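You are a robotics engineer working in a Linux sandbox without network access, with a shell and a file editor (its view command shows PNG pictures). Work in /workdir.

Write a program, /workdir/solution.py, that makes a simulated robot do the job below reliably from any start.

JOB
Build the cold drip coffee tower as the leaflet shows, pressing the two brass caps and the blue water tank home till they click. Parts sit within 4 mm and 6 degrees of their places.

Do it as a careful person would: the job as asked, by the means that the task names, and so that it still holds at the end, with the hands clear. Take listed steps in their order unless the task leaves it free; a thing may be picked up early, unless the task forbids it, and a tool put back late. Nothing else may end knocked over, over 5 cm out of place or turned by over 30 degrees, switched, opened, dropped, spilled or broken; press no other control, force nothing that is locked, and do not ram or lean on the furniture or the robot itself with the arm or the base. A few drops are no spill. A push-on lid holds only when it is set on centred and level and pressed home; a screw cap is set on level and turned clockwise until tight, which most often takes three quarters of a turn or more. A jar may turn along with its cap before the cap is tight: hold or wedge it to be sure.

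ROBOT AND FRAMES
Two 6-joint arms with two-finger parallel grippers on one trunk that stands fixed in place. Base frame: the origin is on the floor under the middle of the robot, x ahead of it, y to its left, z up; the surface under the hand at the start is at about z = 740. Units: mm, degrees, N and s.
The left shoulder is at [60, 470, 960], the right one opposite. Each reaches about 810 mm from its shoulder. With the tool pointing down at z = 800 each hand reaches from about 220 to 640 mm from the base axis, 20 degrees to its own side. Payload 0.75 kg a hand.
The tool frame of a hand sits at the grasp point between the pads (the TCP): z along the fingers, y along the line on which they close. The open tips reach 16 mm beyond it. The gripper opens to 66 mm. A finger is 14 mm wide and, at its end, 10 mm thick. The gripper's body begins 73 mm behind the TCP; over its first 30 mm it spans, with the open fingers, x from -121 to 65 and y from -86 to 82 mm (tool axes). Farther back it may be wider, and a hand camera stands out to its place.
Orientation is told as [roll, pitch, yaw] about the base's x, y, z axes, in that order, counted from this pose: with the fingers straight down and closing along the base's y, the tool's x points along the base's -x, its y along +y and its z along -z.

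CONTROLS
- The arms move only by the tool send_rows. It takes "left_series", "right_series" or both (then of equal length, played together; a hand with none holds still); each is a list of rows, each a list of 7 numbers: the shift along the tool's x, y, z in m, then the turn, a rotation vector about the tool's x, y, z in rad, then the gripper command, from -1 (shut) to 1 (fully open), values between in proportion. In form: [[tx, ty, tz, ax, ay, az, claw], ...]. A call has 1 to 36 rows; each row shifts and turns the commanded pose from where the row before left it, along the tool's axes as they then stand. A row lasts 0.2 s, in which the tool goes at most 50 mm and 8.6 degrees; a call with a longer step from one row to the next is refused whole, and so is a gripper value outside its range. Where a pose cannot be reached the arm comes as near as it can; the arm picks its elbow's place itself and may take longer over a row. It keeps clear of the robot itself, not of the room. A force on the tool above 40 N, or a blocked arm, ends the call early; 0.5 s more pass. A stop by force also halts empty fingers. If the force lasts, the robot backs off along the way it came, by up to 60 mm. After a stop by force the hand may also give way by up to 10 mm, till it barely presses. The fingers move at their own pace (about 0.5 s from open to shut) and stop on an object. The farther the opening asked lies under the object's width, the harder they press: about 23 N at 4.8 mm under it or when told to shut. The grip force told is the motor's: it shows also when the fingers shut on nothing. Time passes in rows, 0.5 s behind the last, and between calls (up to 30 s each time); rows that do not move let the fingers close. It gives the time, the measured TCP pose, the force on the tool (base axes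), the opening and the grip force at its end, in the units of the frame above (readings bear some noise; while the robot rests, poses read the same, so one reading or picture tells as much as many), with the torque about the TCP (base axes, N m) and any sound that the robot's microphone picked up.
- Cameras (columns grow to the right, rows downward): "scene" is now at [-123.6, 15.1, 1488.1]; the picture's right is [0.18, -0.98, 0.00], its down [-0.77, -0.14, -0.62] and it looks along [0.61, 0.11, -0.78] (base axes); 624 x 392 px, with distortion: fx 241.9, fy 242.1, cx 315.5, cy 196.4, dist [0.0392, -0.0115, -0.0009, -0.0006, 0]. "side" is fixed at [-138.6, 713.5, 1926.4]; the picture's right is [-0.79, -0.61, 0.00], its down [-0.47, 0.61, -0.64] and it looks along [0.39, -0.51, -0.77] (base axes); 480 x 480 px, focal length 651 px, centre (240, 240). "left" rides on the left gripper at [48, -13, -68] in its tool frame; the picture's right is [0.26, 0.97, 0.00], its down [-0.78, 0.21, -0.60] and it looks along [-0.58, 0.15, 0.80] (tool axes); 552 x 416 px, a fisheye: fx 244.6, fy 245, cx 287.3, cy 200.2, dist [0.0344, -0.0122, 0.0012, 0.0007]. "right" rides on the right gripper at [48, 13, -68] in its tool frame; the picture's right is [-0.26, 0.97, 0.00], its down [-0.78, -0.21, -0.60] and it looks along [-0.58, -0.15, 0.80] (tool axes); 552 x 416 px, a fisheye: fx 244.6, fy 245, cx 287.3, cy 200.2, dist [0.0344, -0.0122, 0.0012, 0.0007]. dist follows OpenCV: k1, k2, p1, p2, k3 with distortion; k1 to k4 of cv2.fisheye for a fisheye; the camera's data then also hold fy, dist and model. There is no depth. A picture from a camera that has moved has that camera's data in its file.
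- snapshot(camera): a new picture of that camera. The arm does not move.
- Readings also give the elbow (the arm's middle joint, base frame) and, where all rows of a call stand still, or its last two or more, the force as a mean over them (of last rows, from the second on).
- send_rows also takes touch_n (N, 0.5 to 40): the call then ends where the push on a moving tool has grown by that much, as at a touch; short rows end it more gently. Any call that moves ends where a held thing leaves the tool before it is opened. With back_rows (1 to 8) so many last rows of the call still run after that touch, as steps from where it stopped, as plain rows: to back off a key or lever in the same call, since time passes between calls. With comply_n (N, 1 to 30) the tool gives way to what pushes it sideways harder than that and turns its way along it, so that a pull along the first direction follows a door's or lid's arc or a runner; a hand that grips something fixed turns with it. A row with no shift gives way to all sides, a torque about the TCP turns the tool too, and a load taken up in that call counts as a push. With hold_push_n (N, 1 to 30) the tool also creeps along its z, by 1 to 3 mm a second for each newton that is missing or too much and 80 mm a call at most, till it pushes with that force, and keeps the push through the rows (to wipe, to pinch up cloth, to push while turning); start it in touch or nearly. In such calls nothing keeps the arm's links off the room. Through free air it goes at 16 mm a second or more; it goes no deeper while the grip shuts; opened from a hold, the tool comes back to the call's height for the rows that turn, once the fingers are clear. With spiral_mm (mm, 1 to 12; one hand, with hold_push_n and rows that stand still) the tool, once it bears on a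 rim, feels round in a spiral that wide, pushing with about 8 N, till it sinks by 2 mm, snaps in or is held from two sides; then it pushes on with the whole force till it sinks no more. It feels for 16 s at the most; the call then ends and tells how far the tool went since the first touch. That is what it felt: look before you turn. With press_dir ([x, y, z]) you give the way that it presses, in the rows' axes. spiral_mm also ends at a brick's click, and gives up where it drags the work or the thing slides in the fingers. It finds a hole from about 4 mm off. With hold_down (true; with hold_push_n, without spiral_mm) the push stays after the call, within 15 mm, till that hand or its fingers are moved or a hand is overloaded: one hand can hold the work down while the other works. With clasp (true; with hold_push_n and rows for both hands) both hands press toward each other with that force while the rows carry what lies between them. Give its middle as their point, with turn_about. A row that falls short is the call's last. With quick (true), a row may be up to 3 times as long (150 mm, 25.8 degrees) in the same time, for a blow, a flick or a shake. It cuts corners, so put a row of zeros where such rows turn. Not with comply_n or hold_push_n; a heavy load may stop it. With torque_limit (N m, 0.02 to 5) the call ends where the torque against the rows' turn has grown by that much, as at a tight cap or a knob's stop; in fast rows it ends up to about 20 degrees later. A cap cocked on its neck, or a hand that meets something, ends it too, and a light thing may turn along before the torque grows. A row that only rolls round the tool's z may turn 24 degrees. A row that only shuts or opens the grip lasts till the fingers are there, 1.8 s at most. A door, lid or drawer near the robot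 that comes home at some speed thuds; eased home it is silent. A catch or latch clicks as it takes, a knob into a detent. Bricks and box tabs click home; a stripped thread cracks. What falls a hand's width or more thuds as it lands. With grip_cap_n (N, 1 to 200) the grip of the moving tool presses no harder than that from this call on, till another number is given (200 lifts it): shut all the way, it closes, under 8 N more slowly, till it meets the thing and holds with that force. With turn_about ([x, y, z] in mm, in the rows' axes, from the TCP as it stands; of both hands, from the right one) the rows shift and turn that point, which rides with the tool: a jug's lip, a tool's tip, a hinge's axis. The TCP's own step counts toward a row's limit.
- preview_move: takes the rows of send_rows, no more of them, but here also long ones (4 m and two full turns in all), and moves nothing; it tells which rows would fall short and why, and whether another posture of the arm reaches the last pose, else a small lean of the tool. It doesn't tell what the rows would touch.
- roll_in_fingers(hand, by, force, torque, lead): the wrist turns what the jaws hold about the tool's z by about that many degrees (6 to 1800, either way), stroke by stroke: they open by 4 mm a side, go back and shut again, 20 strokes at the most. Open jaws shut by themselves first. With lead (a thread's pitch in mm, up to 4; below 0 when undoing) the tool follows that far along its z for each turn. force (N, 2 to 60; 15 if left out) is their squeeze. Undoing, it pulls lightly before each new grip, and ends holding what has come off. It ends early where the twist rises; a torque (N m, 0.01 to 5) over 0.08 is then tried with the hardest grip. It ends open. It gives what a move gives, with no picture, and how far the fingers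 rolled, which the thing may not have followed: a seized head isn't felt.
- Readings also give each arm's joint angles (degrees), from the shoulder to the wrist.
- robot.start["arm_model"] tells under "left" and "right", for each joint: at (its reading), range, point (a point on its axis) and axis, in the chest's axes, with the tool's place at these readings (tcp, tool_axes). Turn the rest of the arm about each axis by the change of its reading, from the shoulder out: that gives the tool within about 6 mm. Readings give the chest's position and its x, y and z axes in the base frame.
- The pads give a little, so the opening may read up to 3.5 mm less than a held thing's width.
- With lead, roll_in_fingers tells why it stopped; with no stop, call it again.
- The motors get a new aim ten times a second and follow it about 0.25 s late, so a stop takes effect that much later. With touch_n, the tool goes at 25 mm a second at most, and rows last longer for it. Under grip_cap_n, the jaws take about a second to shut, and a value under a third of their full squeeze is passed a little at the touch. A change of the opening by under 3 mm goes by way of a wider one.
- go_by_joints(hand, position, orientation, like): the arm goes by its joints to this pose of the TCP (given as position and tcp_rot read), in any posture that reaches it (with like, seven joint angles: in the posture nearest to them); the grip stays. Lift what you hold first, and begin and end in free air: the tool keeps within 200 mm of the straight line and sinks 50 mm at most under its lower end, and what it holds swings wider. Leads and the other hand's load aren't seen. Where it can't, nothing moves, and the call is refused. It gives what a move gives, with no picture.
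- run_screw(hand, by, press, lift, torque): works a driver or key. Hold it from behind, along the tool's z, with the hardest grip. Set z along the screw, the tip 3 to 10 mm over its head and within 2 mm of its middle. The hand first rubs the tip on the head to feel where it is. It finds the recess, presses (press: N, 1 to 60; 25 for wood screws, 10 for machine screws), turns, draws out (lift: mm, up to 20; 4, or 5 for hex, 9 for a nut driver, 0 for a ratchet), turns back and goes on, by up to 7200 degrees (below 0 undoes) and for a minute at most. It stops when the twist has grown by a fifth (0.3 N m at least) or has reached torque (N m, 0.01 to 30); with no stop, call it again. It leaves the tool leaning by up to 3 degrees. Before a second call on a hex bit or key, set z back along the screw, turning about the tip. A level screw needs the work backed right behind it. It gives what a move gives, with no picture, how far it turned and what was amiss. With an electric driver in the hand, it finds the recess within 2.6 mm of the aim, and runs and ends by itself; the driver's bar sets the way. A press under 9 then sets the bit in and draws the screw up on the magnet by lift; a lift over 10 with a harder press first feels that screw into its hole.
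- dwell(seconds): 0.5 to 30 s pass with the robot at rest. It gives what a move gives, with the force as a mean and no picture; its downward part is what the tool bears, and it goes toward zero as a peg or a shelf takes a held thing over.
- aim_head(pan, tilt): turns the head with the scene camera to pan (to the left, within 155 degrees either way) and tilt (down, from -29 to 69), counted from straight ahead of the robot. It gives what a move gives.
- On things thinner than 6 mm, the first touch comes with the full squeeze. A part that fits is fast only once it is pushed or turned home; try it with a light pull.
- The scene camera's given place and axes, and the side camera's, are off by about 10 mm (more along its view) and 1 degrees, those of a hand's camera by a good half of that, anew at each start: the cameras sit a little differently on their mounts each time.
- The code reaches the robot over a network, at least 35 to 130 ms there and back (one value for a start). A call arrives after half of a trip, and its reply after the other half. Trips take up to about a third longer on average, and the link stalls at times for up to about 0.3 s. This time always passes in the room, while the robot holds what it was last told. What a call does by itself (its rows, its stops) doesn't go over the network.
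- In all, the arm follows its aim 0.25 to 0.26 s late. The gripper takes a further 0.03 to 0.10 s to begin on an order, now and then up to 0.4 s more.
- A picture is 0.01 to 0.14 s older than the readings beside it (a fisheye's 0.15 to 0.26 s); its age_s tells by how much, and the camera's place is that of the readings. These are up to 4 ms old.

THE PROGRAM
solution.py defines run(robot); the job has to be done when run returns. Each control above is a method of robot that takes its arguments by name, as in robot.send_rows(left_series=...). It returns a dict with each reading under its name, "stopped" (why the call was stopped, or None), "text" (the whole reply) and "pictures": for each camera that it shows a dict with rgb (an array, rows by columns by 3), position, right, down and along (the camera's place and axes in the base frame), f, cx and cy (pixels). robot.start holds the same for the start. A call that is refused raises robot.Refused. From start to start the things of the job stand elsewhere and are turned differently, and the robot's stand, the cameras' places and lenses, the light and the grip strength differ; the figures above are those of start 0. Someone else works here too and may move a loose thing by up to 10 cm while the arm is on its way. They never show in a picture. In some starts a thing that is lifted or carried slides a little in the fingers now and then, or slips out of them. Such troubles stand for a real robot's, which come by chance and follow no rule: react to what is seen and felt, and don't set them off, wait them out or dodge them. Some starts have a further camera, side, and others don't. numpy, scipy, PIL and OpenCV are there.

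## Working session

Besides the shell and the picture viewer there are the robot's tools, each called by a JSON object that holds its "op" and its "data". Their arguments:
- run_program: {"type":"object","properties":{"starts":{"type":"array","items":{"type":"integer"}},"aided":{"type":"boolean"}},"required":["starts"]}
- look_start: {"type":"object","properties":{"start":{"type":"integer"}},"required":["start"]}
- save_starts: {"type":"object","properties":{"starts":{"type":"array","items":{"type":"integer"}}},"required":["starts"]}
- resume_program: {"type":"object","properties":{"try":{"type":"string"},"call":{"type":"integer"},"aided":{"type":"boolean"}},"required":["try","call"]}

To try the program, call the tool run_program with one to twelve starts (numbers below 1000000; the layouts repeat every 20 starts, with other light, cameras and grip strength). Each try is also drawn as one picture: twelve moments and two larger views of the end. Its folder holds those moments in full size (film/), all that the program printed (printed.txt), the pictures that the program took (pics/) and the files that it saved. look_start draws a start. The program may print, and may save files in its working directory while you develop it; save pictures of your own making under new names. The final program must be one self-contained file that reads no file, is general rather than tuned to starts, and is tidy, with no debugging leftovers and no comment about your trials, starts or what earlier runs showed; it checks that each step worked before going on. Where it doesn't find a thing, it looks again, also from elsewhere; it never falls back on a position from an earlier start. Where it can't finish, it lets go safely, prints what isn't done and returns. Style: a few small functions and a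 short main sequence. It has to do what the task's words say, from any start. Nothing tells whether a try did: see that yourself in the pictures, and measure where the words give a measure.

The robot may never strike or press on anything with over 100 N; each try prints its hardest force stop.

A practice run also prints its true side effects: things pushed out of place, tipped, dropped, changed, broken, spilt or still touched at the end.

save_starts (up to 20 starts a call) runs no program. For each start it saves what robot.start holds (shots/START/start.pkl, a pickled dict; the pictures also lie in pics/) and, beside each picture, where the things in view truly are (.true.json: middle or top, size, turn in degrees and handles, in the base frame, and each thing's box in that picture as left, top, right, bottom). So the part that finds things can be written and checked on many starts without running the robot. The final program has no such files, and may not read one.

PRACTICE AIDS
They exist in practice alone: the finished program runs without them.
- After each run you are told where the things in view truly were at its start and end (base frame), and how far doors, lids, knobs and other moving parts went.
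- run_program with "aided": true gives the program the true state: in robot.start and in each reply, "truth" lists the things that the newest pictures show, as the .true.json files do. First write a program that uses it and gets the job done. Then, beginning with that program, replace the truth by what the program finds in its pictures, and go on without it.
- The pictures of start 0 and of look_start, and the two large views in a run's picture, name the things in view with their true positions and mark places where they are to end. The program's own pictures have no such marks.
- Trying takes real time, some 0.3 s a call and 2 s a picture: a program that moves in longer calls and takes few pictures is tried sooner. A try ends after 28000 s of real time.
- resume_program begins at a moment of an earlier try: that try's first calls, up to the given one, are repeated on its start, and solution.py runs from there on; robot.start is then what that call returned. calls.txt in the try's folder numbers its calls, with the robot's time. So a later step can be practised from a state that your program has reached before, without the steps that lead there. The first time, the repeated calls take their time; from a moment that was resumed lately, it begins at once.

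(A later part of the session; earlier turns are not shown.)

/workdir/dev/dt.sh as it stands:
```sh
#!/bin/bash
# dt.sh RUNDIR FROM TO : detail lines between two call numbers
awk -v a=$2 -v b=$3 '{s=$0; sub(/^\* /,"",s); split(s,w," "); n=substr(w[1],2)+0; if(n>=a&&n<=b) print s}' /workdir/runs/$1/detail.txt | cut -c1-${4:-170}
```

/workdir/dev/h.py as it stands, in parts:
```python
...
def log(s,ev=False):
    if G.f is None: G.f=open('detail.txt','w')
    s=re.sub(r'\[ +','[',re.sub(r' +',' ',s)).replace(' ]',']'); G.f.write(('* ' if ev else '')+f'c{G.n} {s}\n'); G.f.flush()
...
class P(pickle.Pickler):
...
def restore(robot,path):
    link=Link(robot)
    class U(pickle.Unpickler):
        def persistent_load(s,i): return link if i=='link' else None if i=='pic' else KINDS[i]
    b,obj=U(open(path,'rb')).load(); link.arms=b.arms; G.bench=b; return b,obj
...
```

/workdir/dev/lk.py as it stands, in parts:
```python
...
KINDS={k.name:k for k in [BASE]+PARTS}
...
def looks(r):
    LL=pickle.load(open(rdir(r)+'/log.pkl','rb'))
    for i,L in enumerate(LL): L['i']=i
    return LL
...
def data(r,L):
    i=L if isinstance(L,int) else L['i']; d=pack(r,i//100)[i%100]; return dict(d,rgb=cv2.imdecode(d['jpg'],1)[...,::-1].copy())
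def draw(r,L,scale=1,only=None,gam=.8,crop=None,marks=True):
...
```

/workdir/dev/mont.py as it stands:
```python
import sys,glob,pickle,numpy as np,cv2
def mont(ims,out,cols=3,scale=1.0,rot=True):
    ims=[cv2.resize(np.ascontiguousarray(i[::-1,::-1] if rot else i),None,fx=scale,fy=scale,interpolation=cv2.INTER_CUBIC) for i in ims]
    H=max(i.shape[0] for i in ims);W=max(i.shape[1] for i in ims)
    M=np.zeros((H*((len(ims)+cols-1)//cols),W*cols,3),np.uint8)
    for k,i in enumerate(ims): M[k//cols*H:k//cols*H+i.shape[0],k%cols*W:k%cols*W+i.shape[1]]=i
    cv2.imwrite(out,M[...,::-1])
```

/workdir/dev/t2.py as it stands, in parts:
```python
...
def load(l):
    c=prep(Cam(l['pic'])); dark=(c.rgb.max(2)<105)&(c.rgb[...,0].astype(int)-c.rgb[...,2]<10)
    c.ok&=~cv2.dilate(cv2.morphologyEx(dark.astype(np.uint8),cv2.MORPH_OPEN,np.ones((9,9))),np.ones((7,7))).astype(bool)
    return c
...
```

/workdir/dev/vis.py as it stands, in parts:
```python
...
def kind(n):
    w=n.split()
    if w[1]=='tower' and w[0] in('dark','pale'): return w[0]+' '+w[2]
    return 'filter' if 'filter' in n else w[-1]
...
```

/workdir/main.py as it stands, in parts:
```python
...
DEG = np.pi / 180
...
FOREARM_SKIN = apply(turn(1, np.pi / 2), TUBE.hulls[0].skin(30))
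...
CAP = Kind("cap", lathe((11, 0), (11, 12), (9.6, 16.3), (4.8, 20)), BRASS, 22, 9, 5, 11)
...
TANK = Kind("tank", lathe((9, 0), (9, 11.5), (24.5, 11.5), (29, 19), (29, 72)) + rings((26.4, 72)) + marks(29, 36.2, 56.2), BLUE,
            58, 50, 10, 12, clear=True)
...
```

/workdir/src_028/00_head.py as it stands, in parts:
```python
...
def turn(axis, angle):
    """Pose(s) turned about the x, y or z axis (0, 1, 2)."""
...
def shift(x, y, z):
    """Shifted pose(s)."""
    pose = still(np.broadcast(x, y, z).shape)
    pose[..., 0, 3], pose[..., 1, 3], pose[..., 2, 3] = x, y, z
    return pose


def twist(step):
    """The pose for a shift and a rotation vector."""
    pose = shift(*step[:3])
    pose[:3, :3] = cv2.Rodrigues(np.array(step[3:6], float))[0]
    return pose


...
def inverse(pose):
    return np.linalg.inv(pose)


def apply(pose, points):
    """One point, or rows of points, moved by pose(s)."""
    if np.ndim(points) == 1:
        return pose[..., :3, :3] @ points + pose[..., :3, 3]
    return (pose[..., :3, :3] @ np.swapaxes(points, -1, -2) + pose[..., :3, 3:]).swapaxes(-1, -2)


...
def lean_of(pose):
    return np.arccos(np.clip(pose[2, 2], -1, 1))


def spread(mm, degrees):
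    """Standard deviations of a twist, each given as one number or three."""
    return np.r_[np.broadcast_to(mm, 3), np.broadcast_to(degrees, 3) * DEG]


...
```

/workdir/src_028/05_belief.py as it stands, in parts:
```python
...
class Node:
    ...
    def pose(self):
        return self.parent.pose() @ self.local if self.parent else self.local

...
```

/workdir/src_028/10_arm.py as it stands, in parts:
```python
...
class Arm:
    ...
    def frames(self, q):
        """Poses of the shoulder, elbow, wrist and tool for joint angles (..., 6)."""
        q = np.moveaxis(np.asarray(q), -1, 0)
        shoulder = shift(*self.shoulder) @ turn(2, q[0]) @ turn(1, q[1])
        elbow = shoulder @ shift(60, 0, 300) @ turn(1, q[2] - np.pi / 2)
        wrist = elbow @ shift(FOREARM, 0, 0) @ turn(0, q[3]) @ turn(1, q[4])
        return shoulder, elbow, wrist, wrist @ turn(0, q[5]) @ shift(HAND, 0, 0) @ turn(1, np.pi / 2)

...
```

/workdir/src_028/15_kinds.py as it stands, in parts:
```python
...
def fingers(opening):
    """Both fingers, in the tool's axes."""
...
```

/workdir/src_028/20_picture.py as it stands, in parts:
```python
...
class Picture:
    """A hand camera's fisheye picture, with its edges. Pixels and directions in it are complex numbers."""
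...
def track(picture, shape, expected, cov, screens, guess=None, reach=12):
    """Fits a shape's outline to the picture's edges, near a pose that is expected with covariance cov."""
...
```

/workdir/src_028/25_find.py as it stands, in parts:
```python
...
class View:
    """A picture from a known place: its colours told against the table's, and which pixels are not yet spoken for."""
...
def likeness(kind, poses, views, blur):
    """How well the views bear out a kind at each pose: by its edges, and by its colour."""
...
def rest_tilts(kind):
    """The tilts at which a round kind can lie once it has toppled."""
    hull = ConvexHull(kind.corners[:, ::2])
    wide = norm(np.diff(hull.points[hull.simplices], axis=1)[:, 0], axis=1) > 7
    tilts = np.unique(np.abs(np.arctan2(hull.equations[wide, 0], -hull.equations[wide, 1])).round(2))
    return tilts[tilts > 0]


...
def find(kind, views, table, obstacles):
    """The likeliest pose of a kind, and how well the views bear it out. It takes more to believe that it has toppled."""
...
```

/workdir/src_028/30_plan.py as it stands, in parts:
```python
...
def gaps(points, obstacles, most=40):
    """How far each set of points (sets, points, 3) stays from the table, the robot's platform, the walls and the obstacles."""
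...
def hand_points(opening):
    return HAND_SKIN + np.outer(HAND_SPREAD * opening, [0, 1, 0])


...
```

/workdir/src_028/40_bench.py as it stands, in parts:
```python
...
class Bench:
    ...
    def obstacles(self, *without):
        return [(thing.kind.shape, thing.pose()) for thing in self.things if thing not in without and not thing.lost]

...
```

```bash
cd /workdir; dev/dt.sh 028_start249 520 560 150 | cut -c1-150 | tail -22; echo ...; grep -E '^\*|take |== ' runs/028_start249/detail.txt | grep -v " L[0-9]" | awk '{s=$0; sub(/^\* /,"",s); split(s,w," "); n=substr(w[1],2)+0; if(n>=560) print s}' | cut -c1-130 | head -70
```

```text
c525 L241 recover r j0.1/0.0 pale shelf 0.82/421 d0.2/0.1 e[0.7 7. -1.5] lean 2.0/2 foot 250 op 55.2 F[-11. -12. -6.]
c528 L242 run r j3.1/0.3 pale shelf 0.92/420 d3.6/20.3 e[4.1 2.7 0.7] lean 20.4/20 foot 20 off [-7.6 -5.8 47.4] mis 32.9 op 55.2 F[-2. -4. 2.]
c529 L243 run l j2.8/0.3 pale shelf 0.75/173 d1.0/0.3 e[3.9 3.2 -0.2] lean 20.6/20 foot 20 off [-7.5 -6.3 46.6] mis 33.4
c533 MOVED tank [428. -264. 776.] -> [422. -271. 773.] tilt 49
c533 L244 line_up r j1.4/0.0 pale shelf 0.91/448 d4.4/19.4 e[4.1 4.3 -0.3] lean 18.5/18 foot 0 off [5.5 4.9 24.4] mis 27.9 op 55.2 F[2. 0. 3.]
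c534 L245 line_up l j0.5/0.0 pale shelf 0.87/144 d0.2/0.1 e[4.1 4.1 -0.3] lean 18.5/18 foot 0 off [5.5 5. 24.4] mis 28.0
c538 MOVED tank [422. -271. 773.] -> [427. -260. 769.] tilt 88
c538 L246 line_up r j1.3/0.3 pale shelf 0.93/443 d1.5/0.1 e[4.8 4.4 -0.7] lean 0.4/0 foot 29 off [2.2 0.6 23.8] mis 2.5 op 55.2 F[2. 1. 2.]
c539 L247 line_up l j0.1/0.0 pale shelf 0.78/138 d0.8/0.1 e[4.7 4.1 -0.] lean 0.5/1 foot 29 off [2.3 0.9 24.5] mis 2.8
c541 L248 line_up r j0.2/0.0 pale shelf 0.93/455 d0.2/0.0 e[4.2 4.2 -0.3] lean 0.1/0 foot 31 off [-0.2 -0.2 25.2] mis 0.3 op 55.2 F[2. 1. 3.]
c542 L249 line_up l j0.1/0.0 pale shelf 0.78/141 d0.3/0.0 e[4.1 4.1 -0.] lean 0.1/0 foot 31 off [-0. -0.1 25.5] mis 0.3
c544 L250 enter r j0.2/0.0 pale shelf 0.95/459 d0.2/0.0 e[3.8 4. -0.3] lean 0.3/0 foot 17 off [2.2 0. 12.2] mis 2.2 op 55.2 F[-1. -1. 2.]
c545 L251 enter l j0.1/0.0 pale shelf 0.87/142 d0.1/0.0 e[3.7 3.9 -0.2] lean 0.4/0 foot 17 off [2.3 0.1 12.3] mis 2.3
c547 L252 seat r j1.5/0.1 pale shelf 0.95/444 d1.5/2.5 e[2.8 3. -0.4] lean 2.5/4 foot 1 off [0. -4. 2.1] mis 5.6 op 55.2 F[-6. -5. 8.]
c548 L253 seat l j0.1/0.0 pale shelf 0.92/141 d0.4/0.3 e[3.1 3. -0.6] lean 2.8/4 foot 1 off [-0.3 -4. 1.9] mis 5.8
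c551 MOVED tank [430. -262. 768.] -> [433. -265. 769.] tilt 90
c551 L254 seat r j1.9/0.0 pale shelf 0.95/456 d2.0/2.4 e[3.9 5.6 -0.7] lean 2.7/4 foot 1 off [-6.1 -5.6 1.8] mis 10.0 op 55.2 F[-4. -4. 9.]
c552 L255 seat l j0.1/0.0 pale shelf 0.90/130 d0.7/0.1 e[4. 5.3 -0.1] lean 2.7/4 foot 1 off [-6.2 -5.4 2.4] mis 10.0
c555 L256 seat r j0.4/0.0 pale shelf 0.95/453 d0.6/0.7 e[4.4 5. -0.5] lean 1.9/3 foot 4 off [-5.5 -6.1 2.] mis 9.2 op 55.2 F[-7. -6. 10.]
c556 L257 seat l j0.0/0.0 pale shelf 0.91/139 d0.5/0.0 e[4.3 4.8 0.] lean 1.9/3 foot 4 off [-5.5 -5.9 2.5] mis 9.1
c559 L258 seat r j0.3/0.0 pale shelf 0.96/454 d0.2/0.6 e[3.7 4. -0.3] lean 0.7/1 foot 6 off [-1.7 -4. 2.2] mis 4.5 op 55.2 F[-8. -6. 12.]
c560 L259 seat l j0.0/0.0 pale shelf 0.92/138 d0.2/0.1 e[3.6 3.9 -0.1] lean 0.8/1 foot 6 off [-1.6 -4. 2.4] mis 4.4
...
c565 take pale shelf right cost 5.6 at [330.6 -218.2 741.9] lean 2 hand tilt 15/14
c575 MOVED tank [434. -265. 768.] -> [439. -268. 771.] tilt 80
c578 MOVED tank [439. -268. 771.] -> [433. -261. 769.] tilt 90
c635 == cap t958.9 cpu55
c635 take cap right cost 6.2 at [408.6 -329.8 740.] lean 0 hand tilt 2/2
c676 == cap t1020.5 cpu58
c676 take cap right cost 9.9 at [298.5 -177.2 739.9] lean 0 hand tilt 29/29
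c687 PRINT cap: the hand has no room there
c713 take cap right cost 9.1 at [301.2 34.2 739.9] lean 0 hand tilt 26/26
c781 == nozzle t1171.8 cpu65
c781 take nozzle right cost 4.5 at [536.6 -214.8 740.] lean 0 hand tilt 14/14
c822 == tank t1230.9 cpu68
c822 take tank right cost 0.3 at [432.8 -258.7 740.6] lean 0 hand tilt 20/20
c825 PRINT tank: it is not where it was
c834 found tank e[-8. 19.1 1.1] lean 85.9/90 foot -5
c834 take tank right cost 0.8 at [400.5 -215.7 767.6] lean 86 hand tilt 42/44
c874 PRINT tank: it did not stay there
c902 TEXT heard: pop, pop
c903 MOVED dark post [401. -78. 819.] -> [404. -75. 820.] tilt 4
c903 MOVED pale post [546. -76. 911.] -> [552. -68. 912.] tilt 5
c903 MOVED pale post [402. -78. 911.] -> [408. -68. 912.] tilt 6
c903 MOVED dark shelf [474. -76. 856.] -> [477. -72. 857.] tilt 3
c903 MOVED pale shelf [474. -76. 945.] -> [482. -65. 947.] tilt 1
c903 MOVED funnel [474. -76. 873.] -> [478. -70. 873.] tilt 3
c903 MOVED filter [474. -77. 880.] -> [477. -70. 881.] tilt 3
c903 MOVED dish [474. -77. 904.] -> [478. -69. 905.] tilt 3
c903 MOVED nozzle [475. -76. 948.] -> [483. -64. 950.] tilt 1
c903 MOVED cap [546. -76. 960.] -> [555. -64. 962.] tilt 5
c903 MOVED cap [402. -78. 960.] -> [410. -64. 961.] tilt 1
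c903 MOVED tank [473. -81. 986.] -> [484. -67. 987.] tilt 179
c905 MOVED dark post [404. -75. 820.] -> [401. -78. 819.] tilt 0
c905 MOVED pale post [552. -68. 912.] -> [545. -77. 911.] tilt 0
c905 MOVED pale post [408. -68. 912.] -> [401. -78. 911.] tilt 0
c905 MOVED dark shelf [477. -72. 857.] -> [473. -77. 856.] tilt 0
c905 MOVED pale shelf [482. -65. 947.] -> [474. -77. 945.] tilt 0
c905 MOVED funnel [478. -70. 873.] -> [474. -76. 873.] tilt 0
c905 MOVED filter [477. -70. 881.] -> [473. -77. 880.] tilt 0
c905 MOVED dish [478. -69. 905.] -> [474. -77. 904.] tilt 0
c905 MOVED nozzle [483. -64. 950.] -> [473. -76. 948.] tilt 0
c905 MOVED cap [555. -64. 962.] -> [546. -76. 961.] tilt 0
c905 MOVED cap [410. -64. 961.] -> [402. -78. 961.] tilt 0
c905 MOVED tank [484. -67. 987.] -> [478. -78. 986.] tilt 180
c911 MOVED dark post [401. -78. 819.] -> [402. -74. 820.] tilt 4
c911 MOVED pale post [545. -77. 911.] -> [548. -62. 911.] tilt 9
c911 MOVED dark post [545. -76. 819.] -> [546. -72. 820.] tilt 4
c911 MOVED pale post [401. -78. 911.] -> [405. -64. 912.] tilt 9
c911 MOVED dark shelf [473. -77. 856.] -> [475. -70. 857.] tilt 5
c911 MOVED pale shelf [474. -77. 945.] -> [478. -57. 946.] tilt 10
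c911 MOVED funnel [474. -76. 873.] -> [476. -68. 873.] tilt 5
c911 MOVED filter [473. -77. 880.] -> [475. -68. 880.] tilt 5
c911 MOVED dish [474. -77. 904.] -> [475. -65. 905.] tilt 5
c911 MOVED nozzle [473. -76. 948.] -> [479. -55. 949.] tilt 10
c911 MOVED cap [546. -76. 961.] -> [550. -54. 961.] tilt 9
c911 MOVED cap [402. -78. 961.] -> [406. -56. 961.] tilt 9
c911 MOVED tank [478. -78. 986.] -> [483. -42. 984.] tilt 170
c913 MOVED pale post [548. -62. 911.] -> [545. -68. 912.] tilt 5
c913 MOVED pale post [405. -64. 912.] -> [401. -70. 912.] tilt 5
c913 MOVED pale shelf [478. -57. 946.] -> [474. -65. 946.] tilt 5
c913 MOVED funnel [476. -68. 873.] -> [474. -72. 873.] tilt 3
c913 MOVED filter [475. -68. 880.] -> [473. -72. 880.] tilt 3
c913 MOVED dish [475. -65. 905.] -> [474. -71. 905.] tilt 3
c913 MOVED nozzle [479. -55. 949.] -> [475. -64. 949.] tilt 5
c913 MOVED cap [550. -54. 961.] -> [545. -63. 962.] tilt 5
c913 MOVED cap [406. -56. 961.] -> [401. -65. 962.] tilt 5
c913 MOVED tank [483. -42. 984.] -> [474. -53. 985.] tilt 175
c995 MOVED tank [473. -53. 985.] -> [472. -48. 985.] tilt 172
c997 MOVED pale post [545. -66. 912.] -> [545. -77. 911.] tilt 0
c997 MOVED pale post [401. -68. 912.] -> [401. -78. 911.] tilt 0
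c997 MOVED dark shelf [473. -72. 857.] -> [474. -77. 856.] tilt 0
c997 MOVED pale shelf [473. -63. 946.] -> [474. -77. 945.] tilt 0
```

```bash
cd /workdir/dev; export OPENBLAS_NUM_THREADS=1; cat lk.py | head -30; python3 lk.py 028_start247 128 129 130 131 s=1.5 c=150 cols=4 m=0; grep -n "funnel" ../runs/028_start247/detail.txt | awk -F: '$1>150' | grep -E "MOVED" | head; python3 - <<'E'
import pickle,numpy as np,sys
sys.path.insert(0,'/workdir')
np.set_printoptions(precision=1,suppress=True)
L=pickle.load(open('/workdir/runs/028_start247/log.pkl','rb'))
for i in list(range(126,140))+list(range(146,160)):
    l=L[i]; print(i,l['n'],l['h'],l['fn'],l['hand'][:3,3],[(t['name'][-6:],t['centre'],t['tilt']) for t in l['truth'] if 'funnel' in t['name'] or 'filter' in t['name']])
E
```

```text
"logged looks of a run"
import sys,pickle,json,glob; sys.path[:0]=['/workdir/dev','/workdir']
import main
from main import *
from mont import mont
np.set_printoptions(precision=1,suppress=True,linewidth=200)
KINDS={k.name:k for k in [BASE]+PARTS}
def rdir(r): return sorted(glob.glob(f'/workdir/runs/{r}*'))[-1]
def looks(r):
    LL=pickle.load(open(rdir(r)+'/log.pkl','rb'))
    for i,L in enumerate(LL): L['i']=i
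    return LL
@lru_cache(6)
def pack(r,k): return pickle.load(open(f'{rdir(r)}/shots{k}.pkl','rb'))
def data(r,L):
    i=L if isinstance(L,int) else L['i']; d=pack(r,i//100)[i%100]; return dict(d,rgb=cv2.imdecode(d['jpg'],1)[...,::-1].copy())
def draw(r,L,scale=1,only=None,gam=.8,crop=None,marks=True):
    d=data(r,L); pic=Picture(d); back=inverse(L['cam']); im=cv2.resize((255*(d['rgb']/255)**gam).astype(np.uint8),None,fx=scale,fy=scale,interpolation=cv2.INTER_CUBIC)
    for i,(k,p,s,held,placed,lost) in enumerate(L['things']):
        if not marks or lost or (only is not None and k not in only and i!=L['focus']) or norm((back@p)[:3,3])>500: continue
        sc=[(fingers(L['opening']),back@L['hand'])]+[(KINDS[t[0]].shape,back@t[1]) for j,t in enumerate(L['things']) if j!=i and not t[5] and not KINDS[t[0]].clear]
        P,_=visible_outline(pic,KINDS[k].shape,back@p,sc)
        for u,v in pairs(pic.project(apply(back@p,P)))[::2]: cv2.circle(im,(int(round((u+.5)*scale-.5)),int(round((v+.5)*scale-.5))),0 if scale<2 else 1,(0,255,0) if i==L['focus'] else (255,0,0),-1)
    if crop:
        k,p=L['things'][L['focus']][:2]; c=(pairs(pic.project(apply(back@p,[KINDS[k].middle])))[0]*scale).astype(int); w=int(crop*scale)
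        im=np.pad(im,((w,w),(w,w),(0,0)))[max(c[1],0):max(c[1],0)+2*w,max(c[0],0):max(c[0],0)+2*w]
    return im
if __name__=='__main__':
    r=sys.argv[1]; LL=looks(r); o=dict(a.split('=') for a in sys.argv[2:] if '=' in a); ids=[int(a) for a in sys.argv[2:] if '=' not in a]
    mont([draw(r,LL[i],float(o.get('s',1)),crop=int(o.get('c',0)),marks=int(o.get('m',1))) for i in ids],'/workdir/v/a.png',int(o.get('cols',3)))
174:* c292 MOVED funnel [459. -102. 873.] -> [451. -104. 881.] tilt 20
201:* c334 MOVED funnel [451. -104. 881.] -> [457. -102. 873.] tilt 0
126 284 right enter [468.  -95.5 929.1] [('funnel', [459.0, -102.0, 873.0], 0), ('r disc', [460.0, -101.0, 908.0], 1)]
127 285 left enter [440.7  14.2 920.3] [('funnel', [459.0, -102.0, 873.0], 0), ('r disc', [460.0, -101.0, 908.0], 1)]
128 287 right seat [468.4 -95.7 914.5] [('funnel', [459.0, -102.0, 873.0], 0), ('r disc', [460.0, -102.0, 893.0], 1)]
129 288 left seat [440.8  14.1 920.3] [('funnel', [459.0, -102.0, 873.0], 0), ('r disc', [460.0, -102.0, 893.0], 1)]
130 292 right check [469.3 -93.6 947.8] [('funnel', [451.0, -104.0, 881.0], 20), ('r disc', [448.0, -105.0, 887.0], 20)]
131 293 left check [440.9  13.8 920.2] [('funnel', [451.0, -104.0, 881.0], 20), ('r disc', [448.0, -105.0, 887.0], 20)]
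132 296 left come_over [641.6  73.2 791. ] [('funnel', [451.0, -104.0, 881.0], 20), ('r disc', [448.0, -105.0, 887.0], 20)]
133 300 left come_over [610.8  25.9 789.7] [('funnel', [451.0, -104.0, 881.0], 20), ('r disc', [448.0, -105.0, 887.0], 20)]
134 302 left come_over [612.9  26.8 789.8] [('funnel', [451.0, -104.0, 881.0], 20), ('r disc', [448.0, -105.0, 887.0], 20)]
135 304 left take [611.9  25.6 760.5] [('funnel', [451.0, -104.0, 881.0], 20), ('r disc', [448.0, -105.0, 887.0], 20)]
136 307 left take [613.4  24.1 789.5] [('funnel', [451.0, -104.0, 881.0], 20), ('r disc', [448.0, -105.0, 887.0], 20)]
137 313 left close_views [597.6 206.2 820.7] [('funnel', [451.0, -104.0, 881.0], 20), ('r disc', [448.0, -105.0, 887.0], 20)]
138 315 left close_views [497.7  66.9 887.4] [('funnel', [451.0, -104.0, 881.0], 20), ('r disc', [448.0, -105.0, 887.0], 20)]
139 318 right close_views [ 584.4 -158.   840.4] [('funnel', [451.0, -104.0, 881.0], 20), ('r disc', [448.0, -105.0, 887.0], 20)]
146 335 right line_up [ 422.  -190.5  946.4] [('funnel', [457.0, -102.0, 873.0], 0), ('r disc', [457.0, -102.0, 880.0], 0)]
147 337 left enter [462.  -92.2 919. ] [('funnel', [458.0, -102.0, 873.0], 0), ('r disc', [458.0, -101.0, 880.0], 0)]
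148 338 right enter [ 421.4 -190.6  945.7] [('funnel', [457.0, -102.0, 873.0], 0), ('r disc', [458.0, -101.0, 880.0], 0)]
149 340 left seat [462.  -92.6 918.9] [('funnel', [457.0, -102.0, 873.0], 0), ('r disc', [458.0, -101.0, 880.0], 0)]
150 341 right seat [ 421.4 -190.7  945.4] [('funnel', [457.0, -102.0, 873.0], 0), ('r disc', [458.0, -101.0, 880.0], 0)]
151 345 left check [463.1 -91.9 945.4] [('funnel', [457.0, -102.0, 873.0], 0), ('r disc', [458.0, -102.0, 880.0], 0)]
152 346 right check [ 421.  -190.7  944.7] [('funnel', [457.0, -102.0, 873.0], 0), ('r disc', [458.0, -102.0, 880.0], 0)]
153 349 right come_over [391.3  85.8 867.5] [('funnel', [457.0, -102.0, 873.0], 0), ('r disc', [458.0, -102.0, 880.0], 0)]
154 351 right take [389.5  85.  817.8] [('funnel', [457.0, -102.0, 873.0], 0), ('r disc', [458.0, -102.0, 880.0], 0)]
155 354 right take [388.5  85.9 854.4] [('funnel', [457.0, -102.0, 873.0], 0), ('r disc', [458.0, -102.0, 880.0], 0)]
156 357 right run [530.8 -74.2 950.4] [('funnel', [457.0, -102.0, 873.0], 0), ('r disc', [458.0, -102.0, 880.0], 0)]
157 358 left run [531.2  37.  938.7] [('funnel', [457.0, -102.0, 873.0], 0), ('r disc', [458.0, -102.0, 880.0], 0)]
158 362 right line_up [531.9 -74.7 943. ] [('funnel', [457.0, -102.0, 873.0], 0), ('r disc', [458.0, -102.0, 880.0], 0)]
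159 363 left line_up [532.1  35.7 938.9] [('funnel', [457.0, -102.0, 873.0], 0), ('r disc', [458.0, -102.0, 880.0], 0)]
```

View /workdir/v/a.png

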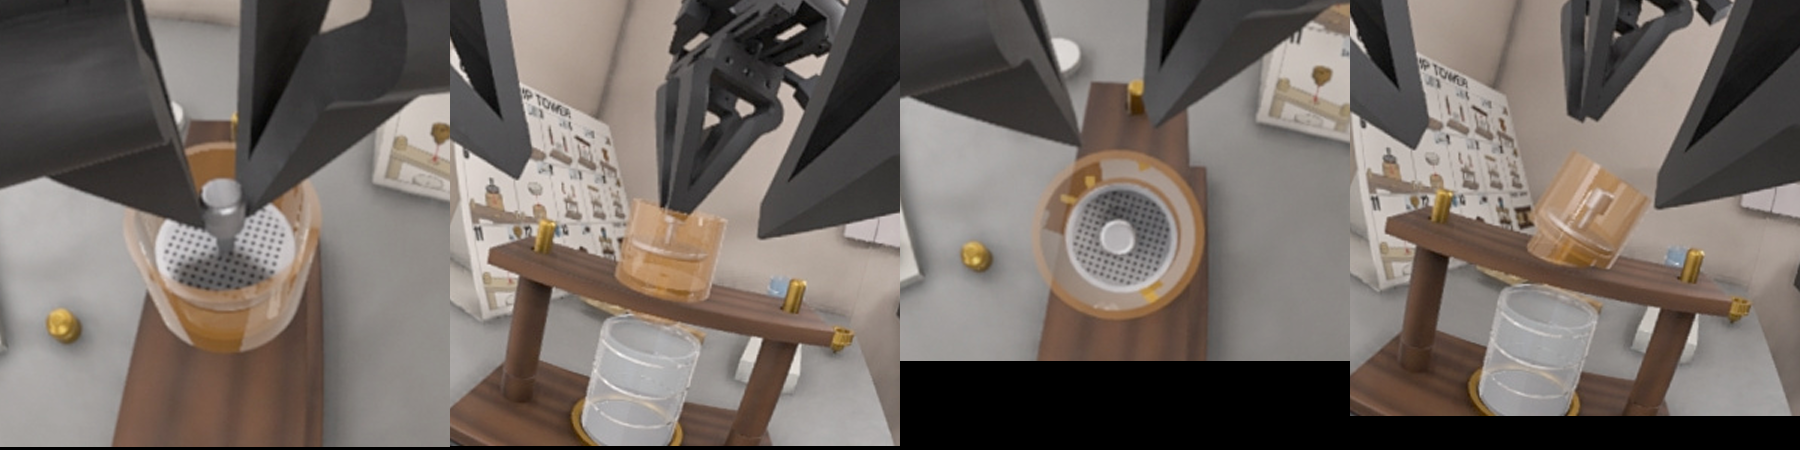

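```bash
cd /workdir/dev; cat > nt.py <<'E'
"nt.py RUN lookFrom lookTo hand: readings between looks"
import pickle,numpy as np,sys,glob
np.set_printoptions(precision=1,suppress=True,linewidth=200)
E=pickle.load(open(sorted(glob.glob(f'/workdir/runs/{sys.argv[1]}*'))[-1]+'/events.pkl','rb'))['ev']
a,b,h=int(sys.argv[2]),int(sys.argv[3]),sys.argv[4]; cur=-1
for e in E:
    if e[0]=='look':
        cur=e[3]
        if a<=cur<=b: print('look',cur,e[1])
    if e[0]=='note' and a<=cur<b and e[1]==h:
        r=e[2]; print(np.array(r[h+'_position']),np.array(r[h+'_tcp_rot']),'op',r[h+'_opening'],'F',np.array(r[h+'_force']),'grip',e[5],e[3].astype(int))
E
python3 nt.py 028_start247 126 130 right; grep -h "check . .* filter" ../runs/02[238]*/detail.txt | cut -c1-120 | awk 'NR%2==1' | head -24
```

```text
look 126 right
look 127 left
[ 464.6 -102.7  913. ] [-1.1 -9.8 40.2] op 10.5 F [2.7 1.3 3.8] grip 0 [-1  1  1 -1 -1  1]
look 128 right
look 129 left
[ 463.6 -101.8  912.8] [-0.8 -9.7 40. ] op 10.5 F [-3.7 -3.7 -1. ] grip 0 [-1  1  1 -1 -1  1]
[ 463.6 -101.7  912.8] [-0.8 -9.7 40.2] op 18.9 F [-1.5 -2.3 -1.3] grip 20 [-1  1  1 -1 -1  1]
[ 465.7 -100.8  949.1] [-1.  -9.3 39.8] op 19.5 F [-0.8 -0.2 -5. ] grip 20 [-1 -1 -1 -1  1  1]
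look 130 right
c347 L158 check r j0.3/0.1 filter 0.65/103 d2.5/0.2 e[11.8 2.4 5.] lean 0.5/0 foot 126 off [0.5 -2.1 -5.] mis 2.1
c397 L180 check l j0.2/0.1 filter 0.53/104 d2.4/0.0 e[13.5 3.1 -0.1] lean 0.5/0 foot 126 off [0.2 0.1 -10.1] mis 0.2
c295 L134 check r j0.3/0.0 filter 0.82/80 d1.1/0.1 e[2.1 3.4 3.5] lean 1.4/0 foot 0 off [-1.5 -2.8 3.5] mis 3.5
c323 L148 check l j0.2/0.0 filter 0.48/102 d1.2/0.2 e[2.1 3.6 -1.5] lean 0.7/0 foot 126 off [2.3 -0.1 -11.5] mis 2.3
c348 L158 check r j0.2/0.1 filter 0.63/105 d2.9/0.2 e[1.5 -0.5 7.2] lean 0.8/0 foot 126 off [-2.8 2.8 -2.7] mis 4.0
c394 L179 check l j0.2/0.0 filter 0.51/104 d4.1/0.3 e[0.1 -0.4 1.3] lean 0.3/0 foot 126 off [2. -1.3 -8.7] mis 2.4
c249 L118 check r j2.0/0.2 filter 0.79/210 d1.3/0.2 e[3.2 -5.5 0.1] lean 0.7/0 foot 126 off [1.5 -1.3 -16.9] mis 1.9 op 
c302 L130 check l j0.7/0.1 filter 0.77/222 d0.7/0.1 e[3.5 3.7 -0.] lean 0.8/0 foot 126 off [1. -1.2 -17.] mis 1.6 op 19.
c264 L116 check l j1.4/0.3 filter 0.80/200 d1.1/0.2 e[5. 4.9 -0.1] lean 1.2/0 foot 0 off [-0. -0.4 -0.1] mis 0.6 op 19.7
c292 L130 check r j1.5/0.2 filter 0.60/189 d4.4/0.2 e[14. 7.1 -7.6] lean 0.8/20 foot 125 off [-3.1 -1.3 -17.6] mis 3.3 o
c224 L106 check r j1.3/0.3 filter 0.75/204 d0.3/0.1 e[0.5 -4.8 0.1] lean 0.4/0 foot 126 off [-0.2 -0.4 -16.9] mis 0.5 op
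c297 L134 check l j0.7/0.1 filter 0.79/231 d1.6/0.2 e[0.3 3.9 0.2] lean 0.5/0 foot 0 off [3.8 -3.7 0.2] mis 5.3 op 19.9 
c333 L151 check r j2.0/0.2 filter 0.69/199 d1.5/0.1 e[3. 7.3 0.2] lean 0.1/0 foot 126 off [1. 1.5 -16.8] mis 1.8 op 19.5
c280 L130 check l j2.1/0.3 filter 0.58/198 d1.0/0.2 e[3.3 -1.2 -0.4] lean 5.3/0 foot 126 off [2. -0.5 -17.3] mis 6.4 op 
c259 L117 check l j1.4/0.1 filter 0.77/201 d0.9/0.1 e[1.4 -2.4 0.] lean 0.4/0 foot 126 off [-1. 1.8 -17.] mis 2.1 op 19.
c264 L125 check r j2.1/0.2 filter 0.78/184 d0.6/0.1 e[6.5 1.1 0.] lean 0.9/0 foot 126 off [1.8 0.4 -17.] mis 1.8 op 19.6
```

```bash
cd /workdir/dev; export OPENBLAS_NUM_THREADS=1; ls ../runs/028_start248 | head -40 | tr '\n' ' '; cat > t_f.py <<'E'
import h,pickle,glob
from h import *
class R: start={}
def ck(run,what,i=0):
    f=sorted(glob.glob(f'/workdir/runs/{run}/ck*_{what}.pkl'),key=lambda s:int(s.split('/ck')[-1].split('_')[0]))[i]; return restore(R,f)
if __name__=='__main__':
    b,_=ck('028_start248','cap',1); L=pickle.load(open('/workdir/runs/028_start248/log.pkl','rb')); arm=b.arms[1]
    for i in (185,187,188,189,190,191):
        q=L[i]['q']; _,el,wr,tool=arm.frames(q); P=apply(el,FOREARM_SKIN)
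        cap=[t for t in b.things if t.kind is CAP and t.placed][0]; c=apply(inverse(el),apply(cap.pose(),[0,0,20])); c2=apply(inverse(tool),apply(cap.pose(),[0,0,20]))
        print(i,q/DEG,gaps(np.float32(P[None]),b.obstacles()),'cap top in forearm',c,'in tool',c2, gaps(np.float32(apply(tool,hand_points(44))[None]),[o for o in b.obstacles() if o[1][2,3]>800]))
E
python3 t_f.py
```

```text
calls.txt ck103_darkpost.pkl ck136_darkshelf.pkl ck167_funnel.pkl ck197_filter.pkl ck211_enterfilter.pkl ck225_dish.pkl ck258_palepost.pkl ck289_palepost.pkl ck316_paleshelf.pkl ck335_enterpaleshelf.pkl ck356_cap.pkl ck371_entercap.pkl ck388_cap.pkl ck40_beaker.pkl ck410_entercap.pkl ck426_nozzle.pkl ck457_tank.pkl ck473_entertank.pkl ck489_lid.pkl ck70_darkpost.pkl detail.txt events.pkl film film.png log.pkl pics printed.txt shots0.pkl shots1.pkl shots2.pkl solution.py Traceback (most recent call last):
  File "/workdir/dev/t_f.py", line 1, in <module>
    import h,pickle,glob
  File "/workdir/dev/h.py", line 4, in <module>
    import main
  File "/workdir/main.py", line 14, in <module>
    from scipy.spatial import ConvexHull
    from ._kdtree import *
    from ._ckdtree import cKDTree, cKDTreeNode  # type: ignore[import-not-found]
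    ^^^^^^^^^^^^^^^^^^^^^^^^^^^^^^^^^^^^^^^^^^
  File "scipy/spatial/_ckdtree.pyx", line 11, in init scipy.spatial._ckdtree
    from ._base import *
    from ._sputils import (asmatrix, check_reshape_kwargs, check_shape,
                           get_sum_dtype, isdense, isscalarlike, _todata,
                           matrix, validateaxis, getdtype, is_pydata_spmatrix)
    from scipy._lib._util import np_long, np_ulong
    from scipy._lib._array_api import (Array, array_namespace, is_lazy_array,
                                       is_numpy, is_marray, xp_result_device,
                                       xp_size, xp_result_type)
    from scipy._lib.array_api_compat import (
    ...<11 lines>...
    )
    from numpy import *  # noqa: F403  # pyright: ignore[reportWildcardImportFromLibrary]
    ^^^^^^^^^^^^^^^^^^^
  File "<frozen importlib._bootstrap>", line 1418, in _handle_fromlist
  File "<frozen importlib._bootstrap>", line 1420, in _handle_fromlist
    import numpy.f2py as f2py
    from . import diagnose, f2py2e
    from . import (
    ...<8 lines>...
    )
    from .crackfortran import markoutercomma
    from pathlib import Path
    from ._local import *
    import ntpath
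  File "<frozen importlib._bootstrap>", line 1360, in _find_and_load
  File "<frozen importlib._bootstrap>", line 1331, in _find_and_load_unlocked
  File "<frozen importlib._bootstrap>", line 935, in _load_unlocked
  File "<frozen importlib._bootstrap>", line 1176, in exec_module
  File "<frozen ntpath>", line 172, in <module>
  File "/workdir/dev/nt.py", line 4, in <module>
    E=pickle.load(open(sorted(glob.glob(f'/workdir/runs/{sys.argv[1]}*'))[-1]+'/events.pkl','rb'))['ev']
                                                         ~~~~~~~~^^^
IndexError: list index out of range
```

```bash
cd /workdir/dev; export OPENBLAS_NUM_THREADS=1; mv nt.py rd.py; rm -f __pycache__/nt.*; python3 t_f.py 2>&1 | tail -8
```

```text
185 [ 34.4  59.   50.3  30.5  45.4 -56.3] [12.5] cap top in forearm [185.2  44.  -33.4] in tool [  47.7  109.6 -243.9] [9.9]
187 [ 34.4  59.2  51.3  30.8  45.2 -56.6] [8.3] cap top in forearm [185.3  43.9 -28.9] in tool [  44.1  108.5 -246.9] [5.5]
188 [ 34.4  62.3  50.3  32.5  42.8 -59. ] [-3.3] cap top in forearm [175.3  43.8  -9.3] in tool [  28.1  108.8 -269.9] [9.]
189 [ 34.5  59.5  51.1  30.5  45.2 -56.6] [6.8] cap top in forearm [184.3  43.4 -27.3] in tool [  43.3  108.3 -248.9] [5.1]
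190 [ 34.2  63.1  50.4  32.5  42.9 -59.2] [2.1] cap top in forearm [172.6  46.   -3.7] in tool [  23.4  110.8 -274. ] [1.6]
191 [ 34.1  59.8  51.6  30.8  45.7 -57. ] [5.5] cap top in forearm [183.5  46.7 -24.1] in tool [  39.1  111.2 -249.2] [5.8]
```

```bash
cd /workdir/dev; export OPENBLAS_NUM_THREADS=1; cat > t_s.py <<'E'
from lk import *
import os
for d in sorted(glob.glob('/workdir/runs/02[238]_*')):
    if not os.path.exists(d+'/log.pkl'): continue
    L=pickle.load(open(d+'/log.pkl','rb')); out=[]
    for i,l in enumerate(L):
        if l['focus'] is None or l['things'][l['focus']][0]!='pale shelf' or l['fn'] not in('enter','seat','insert') or l['things'][l['focus']][3]: continue
        S=l['things'][l['focus']][1]; posts=[t[1] for t in l['things'] if t[0]=='pale post' and t[4]]
        P=np.array([apply(inverse(S),apply(p,[0,0,89])) for p in posts]); P=P[np.argsort(-P[:,0])]-[[72,0,0],[-72,0,0]]
        T=[t for t in l['truth'] if 'pale' in t['name'] and 'shelf' in t['name']][0]
        out.append(f"{l['fn'][0]} {P[0]} {P[1]} foot {T['foot_top_z'][0]-740:.0f}/{T['tilt']}")
    print(d[-12:],' | '.join(out[:2]))
E
python3 t_s.py; cat p1.py | head -40
```

```text
022_start200 e [ 1.   0.5 -3.7] [-0.   0.5 -3.8] foot 208/0 | e [ 0.6  0.6 -2.9] [-0.6 -0.1 -3.1] foot 212/0
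022_start205 e [ 1.7 -0.3 -4.3] [ 0.9 -0.2 -3.3] foot 214/0
022_start211 e [-0.4  0.4 -3.1] [-0.9 -0.2 -3.2] foot 212/0 | e [ 0.1  1.4 -8. ] [-0.3  1.4 -9.6] foot 217/1
022_start212 
023_start220 
023_start221 
023_start224 
023_start226 
023_start231 
023_start232 
023_start234 
023_start238 
028_start242 e [-0.2 -0.6 -2.5] [-1.6 -0.4 -2.3] foot 212/0 | s [ 1.  -0.2  8.3] [-0.2 -1.2  0.3] foot 200/3
028_start243 e [ 0.7  0.2 -4.3] [-0.7  0.  -3.7] foot 213/0 | s [-0.8  4.  -1. ] [-2.1  3.1 -0.4] foot 210/1
028_start247 e [ 0.5 -0.6 -2. ] [ 0.4 -0.9 -1.3] foot 210/0 | s [ 2.1 -0.5  8.4] [ 1.9 -1.2  7.2] foot 201/0
028_start248 e [ 0.1 -0.3 -2.7] [ 0.4 -0.4 -3.1] foot 213/0 | s [-0.5 -0.3  9. ] [-0.3  0.1  9.1] foot 201/0
028_start249 e [  1.7   0.1 -10.3] [  1.2  -0.2 -12. ] foot 220/1 | e [ 0.3 -1.1 -1.3] [-0.  -1.4 -4.3] foot 210/1
028_start250 e [-0.4 -0.7 -3.4] [-0.1 -1.  -3.2] foot 213/0 | s [-0.2 -1.   8.9] [-0.1 -0.7  8.8] foot 201/0
028_start253 e [-1.   0.  -3.9] [-0.2 -0.8 -3.5] foot 213/0 | s [-1.8  0.3  0.9] [-0.9 -0.2  6.8] foot 201/3
028_start255 e [ 0.4  0.2 -1.9] [-0.1  0.  -1.4] foot 211/0 | s [1.2 0.1 8.6] [0.5 0.6 8.7] foot 201/0
from off import *
from tr import truth
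from aid import KINDS,kname,top
import time
STEPS=[(BEAKER,0,20),(DARK_POST,72,20),(DARK_POST,-72,20),(DARK_SHELF,0,112),(FUNNEL,0,103),(FILTER,0,136),(DISH,0,156),(PALE_POST,72,121),(PALE_POST,-72,121),(PALE_SHELF,0,201),(CAP,72,210),(CAP,-72,210),(NOZZLE,0,191),(TANK,0,215),(LID,0,280)]
def layout(s):
    out=[]
    for t in truth(s):
        k=KINDS[kname(t['name'])]; P=shift(*t['centre'])@turn(2,t['yaw']*DEG)@turn(1,t['tilt']*DEG)@shift(0,0,-top(k)/2)
        out.append([k,P])
    return out
if __name__=='__main__':
  for s in map(int,sys.argv[1:]):
    b=Belief(); st=pickle.load(open(f'shots/{s}/start.pkl','rb')); arms=[Arm(Fake(st),h,b) for h in('left','right')]
    L=layout(s); base=[P for k,P in L if k is BASE][0]; done=[]; line=''; t0=time.time(); L0=[list(e) for e in L]
    for k,x,z in STEPS:
        c=[e for e in L if e[0] is k and not any(e is d for d in done)]
        if not c: line+=f' {k.name}:unseen'; continue
        goal=base@shift(x,0,z); obs=lambda e:[(o[0].shape,o[1]) for o in L if o is not e and not (k is FILTER and o[0] is FUNNEL)]
        r,e=min(((plan_carry(arms,k,e[1],goal,obs(e)),e) for e in c),key=lambda p:p[0].cost); n=f' {k.name[0]}{k.name[-3:]}:'
        if r.cost>12:
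            rr=plan_relay(arms,k,e[1],goal,obs(e)); line+=n+f'{r.cost:.0f}>R{rr.cost:.0f}'
            if not rr.arm and not r.arm: line+='!!(take %s now, %s early, put %s)'%tuple('/'.join('%.0f'%carry_costs(a,k,P,o)[0].min() for a in arms) for P,o in((e[1],obs(e)),(e[1],[(o[0].shape,o[1]) for o in L0 if o[1] is not e[1]]),(goal,obs(e))))+str(e[1][:2,3])
        e[1]=goal; done.append(e)
    print(s,line,round(time.time()-t0),flush=True)
```

```bash
cd /workdir/dev; export OPENBLAS_NUM_THREADS=1; ./dt.sh 028_start249 822 846 170; cat d5.py | head -50
```

```text
c822 L380 check l j0.1/0.0 nozzle 0.73/102 d0.5/0.0 e[1. 7.3 -0.2] lean 1.7/0 foot 191 off [1.4 -1.8 0.8] mis 3.0
c822 == tank t1230.9 cpu68
c822 take tank right cost 0.3 at [432.8 -258.7 740.6] lean 0 hand tilt 20/20
c825 L381 come_over r j1.4/0.3 tank 0.14/486 d0.0/0.0 e[-0.2 2.4 7.6] lean 0.1/90 foot -5 rel [11.7 0.2 39.7] [-0.2 -0.6 -0.3]
c825 PRINT tank: it is not where it was
c827 search tank
c829 L382 close_views r j0.5/0.3 base:0.75 delf:0.76 pelf:0.71 post:0.84 dish:0.37 llid:0.69 nzle:0.34 ccap:0.13 fnel:0.47 fter:0.54 bker:0.21
c831 L383 close_views r j1.0/0.3 base:0.77 delf:0.68 pelf:0.71 dost:0.84 post:0.88 dish:0.47 nzle:0.37 ccap:0.29 fnel:0.80 fter:0.39 bker:0.36
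c834 L384 close_views l j3.2/0.4 base:0.85 delf:0.81 dost:0.79 post:0.94 bker:0.62
c834 find tank 0.41 [425. -241.9 770.1] tilt 86 views 3
c834 found tank e[-8. 19.1 1.1] lean 85.9/90 foot -5
c834 take tank right cost 0.8 at [400.5 -215.7 767.6] lean 86 hand tilt 42/44
c838 L385 come_over r j2.0/0.2 tank 0.57/591 d0.3/0.6 e[-8. 18.8 0.9] lean 86.6/90 foot -5 rel [-33.8 -3.7 36.2] [0.4 0.4 -0.4]
c840 L386 come_over r j0.2/0.0 tank 0.57/598 d0.6/0.9 e[-8.2 19. 0.8] lean 87.5/90 foot -5 rel [-29.8 -0. 35.5] [-0. 1.1 0.]
c842 L387 come_over r j0.1/0.0 tank 0.55/602 d0.3/0.1 e[-8.1 19.1 0.5] lean 87.4/90 foot -5 rel [-34. 1.1 34.1] [0.1 -0.2 0.1]
c844 L388 come_over r j0.1/0.0 tank 0.54/594 d0.2/0.2 e[-8.1 19. 0.6] lean 87.3/90 foot -5 rel [-34.8 0.3 35.1] [-0. -0. -0.2]
c846 L389 take r j1.0/0.0 tank 0.58/684 d1.2/0.1 e[-8.2 19. -0.6] lean 87.2/90 foot -5 rel [0.5 -0.2 -1.3] [0.1 -0. -0.6]
"false candidates"
from d1 import *
def prep(n):
    f=f'../v/prep{n}.pkl'; d=load(n)
    if not os.path.exists(f):
        b=Bench(Fake(d['start']))
        def tour(arm,scatter):
            for i in [5,6,7,3,4,2,1,0]:
                i+=8*(arm.name=='right'); goto(b,d['shots'][i]); b.look(arm); b.i=i; yield
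        b.tour=tour; b.base=Thing(b.belief,BASE); b.things=[b.base]; out={}
        for arm in b.arms:
            b.calibrate(arm)
            for _ in tour(arm,0): out[b.i]=(arm.camera.pose(),arm.hand.pose(),b.base.pose())
        B=b.base.pose(); pickle.dump(([(B@inverse(out[i][2])@out[i][0],B@inverse(out[i][2])@out[i][1]) for i in range(16)],B),open(f,'wb'))
    cams,B=pickle.load(open(f,'rb'))
    return d,[View(Picture(s['data']),c,[(fingers(s['opening']),h),(BASE.shape,B)]) for s,(c,h) in zip(d['shots'],cams)],B
if __name__=='__main__':
  for n in map(int,sys.argv[1:]):
    d,views,B=prep(n); found=[(BASE,B)]; T=table_top(views); obs=lambda:[(k.shape,p) for k,p in found]; line=f'{n} {T[0]} {T[1]}'; off=apply(B,[0,0,19])-[t for t in d['truth'] if 'base' in t['name']][0]['centre']
    for k in PARTS:
        pose,e=find(k,views,T,obs()); found.append((k,pose)); s=(f'BAD {(inverse((found[2][1]+found[3][1]@max(spins(BASE),key=lambda s:(found[3][1]@s)[:3,0]@found[2][1][:3,0]))/2)@pose)[:2,[1,3]].ravel()}' if k is RAILS else '') if k in FIXTURES else err(d,k,shift(*-off)@pose)
        line+=f' {k.name[0]}{k.name[-3:]}:{e:.2f}'+(f'({s})' if 'BAD' in s or (s and not s.endswith('0/0')) or 'tilt 1' in s else '')
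        for v in views: v.cover(k.shape,pose)
    print(line); line='    false'
    for k in []:
        if k in FIXTURES: continue
        pose,e=find(k,views,T,obs()); c=apply(pose,k.middle); o=min(found,key=lambda f:norm(apply(f[1],f[0].middle)-c))
        line+=f' {k.name[0]}{k.name[-3:]}:{e:.2f}'
        if e>.3: line+=f'(c{likeness(k,pose[None],views,0)[1,0]:.2f} {c.round()} t{round(lean_of(pose)/DEG)} {o[0].name} {round(norm(apply(o[1],o[0].middle)-c))})'
    print(line,flush=True)
import resource; print('cpu',time.process_time(),'mem',resource.getrusage(0).ru_maxrss//1000)
```

```bash
cd /workdir/dev; export OPENBLAS_NUM_THREADS=1; cat > t_t.py <<'E'
from lk import *
def views_of(r,ids,skip):
    LL=looks(r); out=[]
    for i in ids:
        L=LL[i]; out.append(View(Picture(data(r,L)),L['cam'],[(fingers(L['opening']),L['hand'])]+[(KINDS[t[0]].shape,t[1]) for t in L['things'] if t[0]!=skip and not t[5]]))
    return out,[(KINDS[t[0]].shape,t[1]) for t in L['things'] if t[0]!=skip and not t[5]],LL
if __name__=='__main__':
    r='028_start249'; V,obs,LL=views_of(r,[382,383,384],'tank')
    for k in range(4):
        p,e=find(TANK,V,(np.array([220,-620]),np.array([800,510])),obs); print(apply(p,TANK.middle),p[:3,2],round(e,2),likeness(TANK,p[None],V,0).ravel().round(2)*100)
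    for i in (385,388,389):
        L=LL[i]; pic=Picture(data(r,L)); back=inverse(L['cam']); P=L['things'][L['focus']][1]; sc=[(fingers(L['opening']),back@L['hand'])]
        for Q in (P,P@shift(0,0,91)@turn(1,np.pi)):
            f=track(pic,TANK.shape,back@Q,np.diag(spread(3,3)**2),sc); print(i,round(f.support,2),f.count,round(f.evidence),end=' | ')
        print()
    mont([draw(r,LL[i],1,only=['tank']) for i in (382,383,388)],'/workdir/v/a.png',3)
E
python3 t_t.py
```

```text
[ 426.8 -241.1  770.1] [ 0.6 -0.8  0.1] 0.41 [45. 58.]
[ 426.9 -240.9  770. ] [ 0.6 -0.8  0.1] 0.4 [44. 57.]
[ 425.5 -242.5  770.3] [ 0.7 -0.7  0.1] 0.4 [44. 56.]
[ 427.  -241.   770.1] [ 0.6 -0.8  0.1] 0.4 [44. 58.]
385 0.57 587 218 | 385 0.64 476 210 | 
388 0.54 599 205 | 388 0.63 481 206 | 
389 0.57 712 262 | 389 0.68 710 343 | 
```

View /workdir/v/a.png

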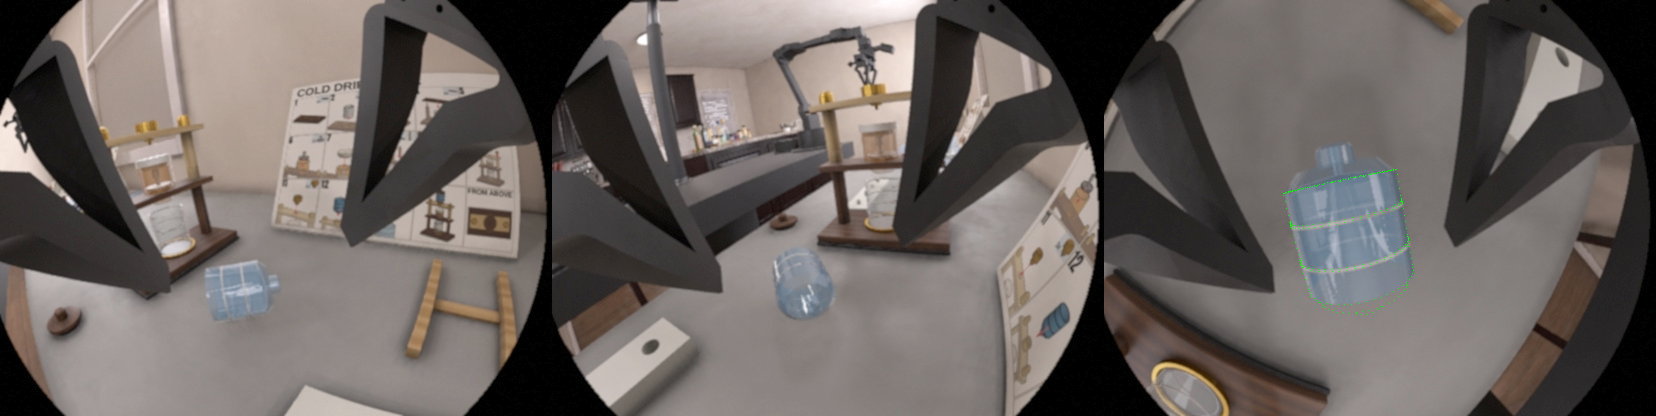

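```bash
cd /workdir/dev; export OPENBLAS_NUM_THREADS=1; cat > t_t2.py <<'E'
from t_t import *
def refine(kind,p,V,n=6):
    for s in (3,2,1.5,1,.7,.5):
        Q=np.array([p@shift(*kind.middle)@twist(RANDOM.normal(size=6)*spread(s,s)*(i>0))@shift(*-kind.middle) for i in range(300)]); e=likeness(kind,Q,V,int(s>1.2))[0]; p=Q[e.argmax()]
    return p
r='028_start249'; V,obs,LL=views_of(r,[382,383,384],'tank')
p,e=find(TANK,V,(np.array([220,-620]),np.array([800,510])),obs); print([t for t in LL[384]['truth'] if 'tank' in t['name']][0]['centre'])
for Q in (p,p@shift(0,0,91)@turn(1,np.pi)):
    Q=refine(TANK,Q,V); print(apply(Q,TANK.middle),lean_of(Q)/DEG,[(likeness(TANK,Q[None],V,b).ravel()*100).round() for b in (0,1,2,3)],[(likeness(TANK,Q[None],[v],0).ravel()*100).round() for v in V])
    for v in V:
        f=track(v.picture,TANK.shape,v.back@Q,np.diag(spread(1,1)**2),[]); print('   ',round(f.support,2),f.count,end='')
    print()
print(rest_tilts(TANK)/DEG)
E
python3 t_t2.py
```

```text
[264.0, -69.0, 753.0]
[ 427.  -242.5  768.7] 87.54896902650042 [array([47., 57.]), array([40., 57.]), array([32., 57.]), array([26., 57.])] [array([32., 44.]), array([41., 49.]), array([41., 45.])]
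    0.38 319    0.53 256    0.58 256
[ 439.3 -254.6  769.8] 92.86590539731885 [array([46., 53.]), array([40., 53.]), array([32., 53.]), array([26., 53.])] [array([32., 44.]), array([38., 45.]), array([44., 36.])]
    0.37 288    0.45 320    0.7 227
[ 36.7  59.   90.  179.9]
```

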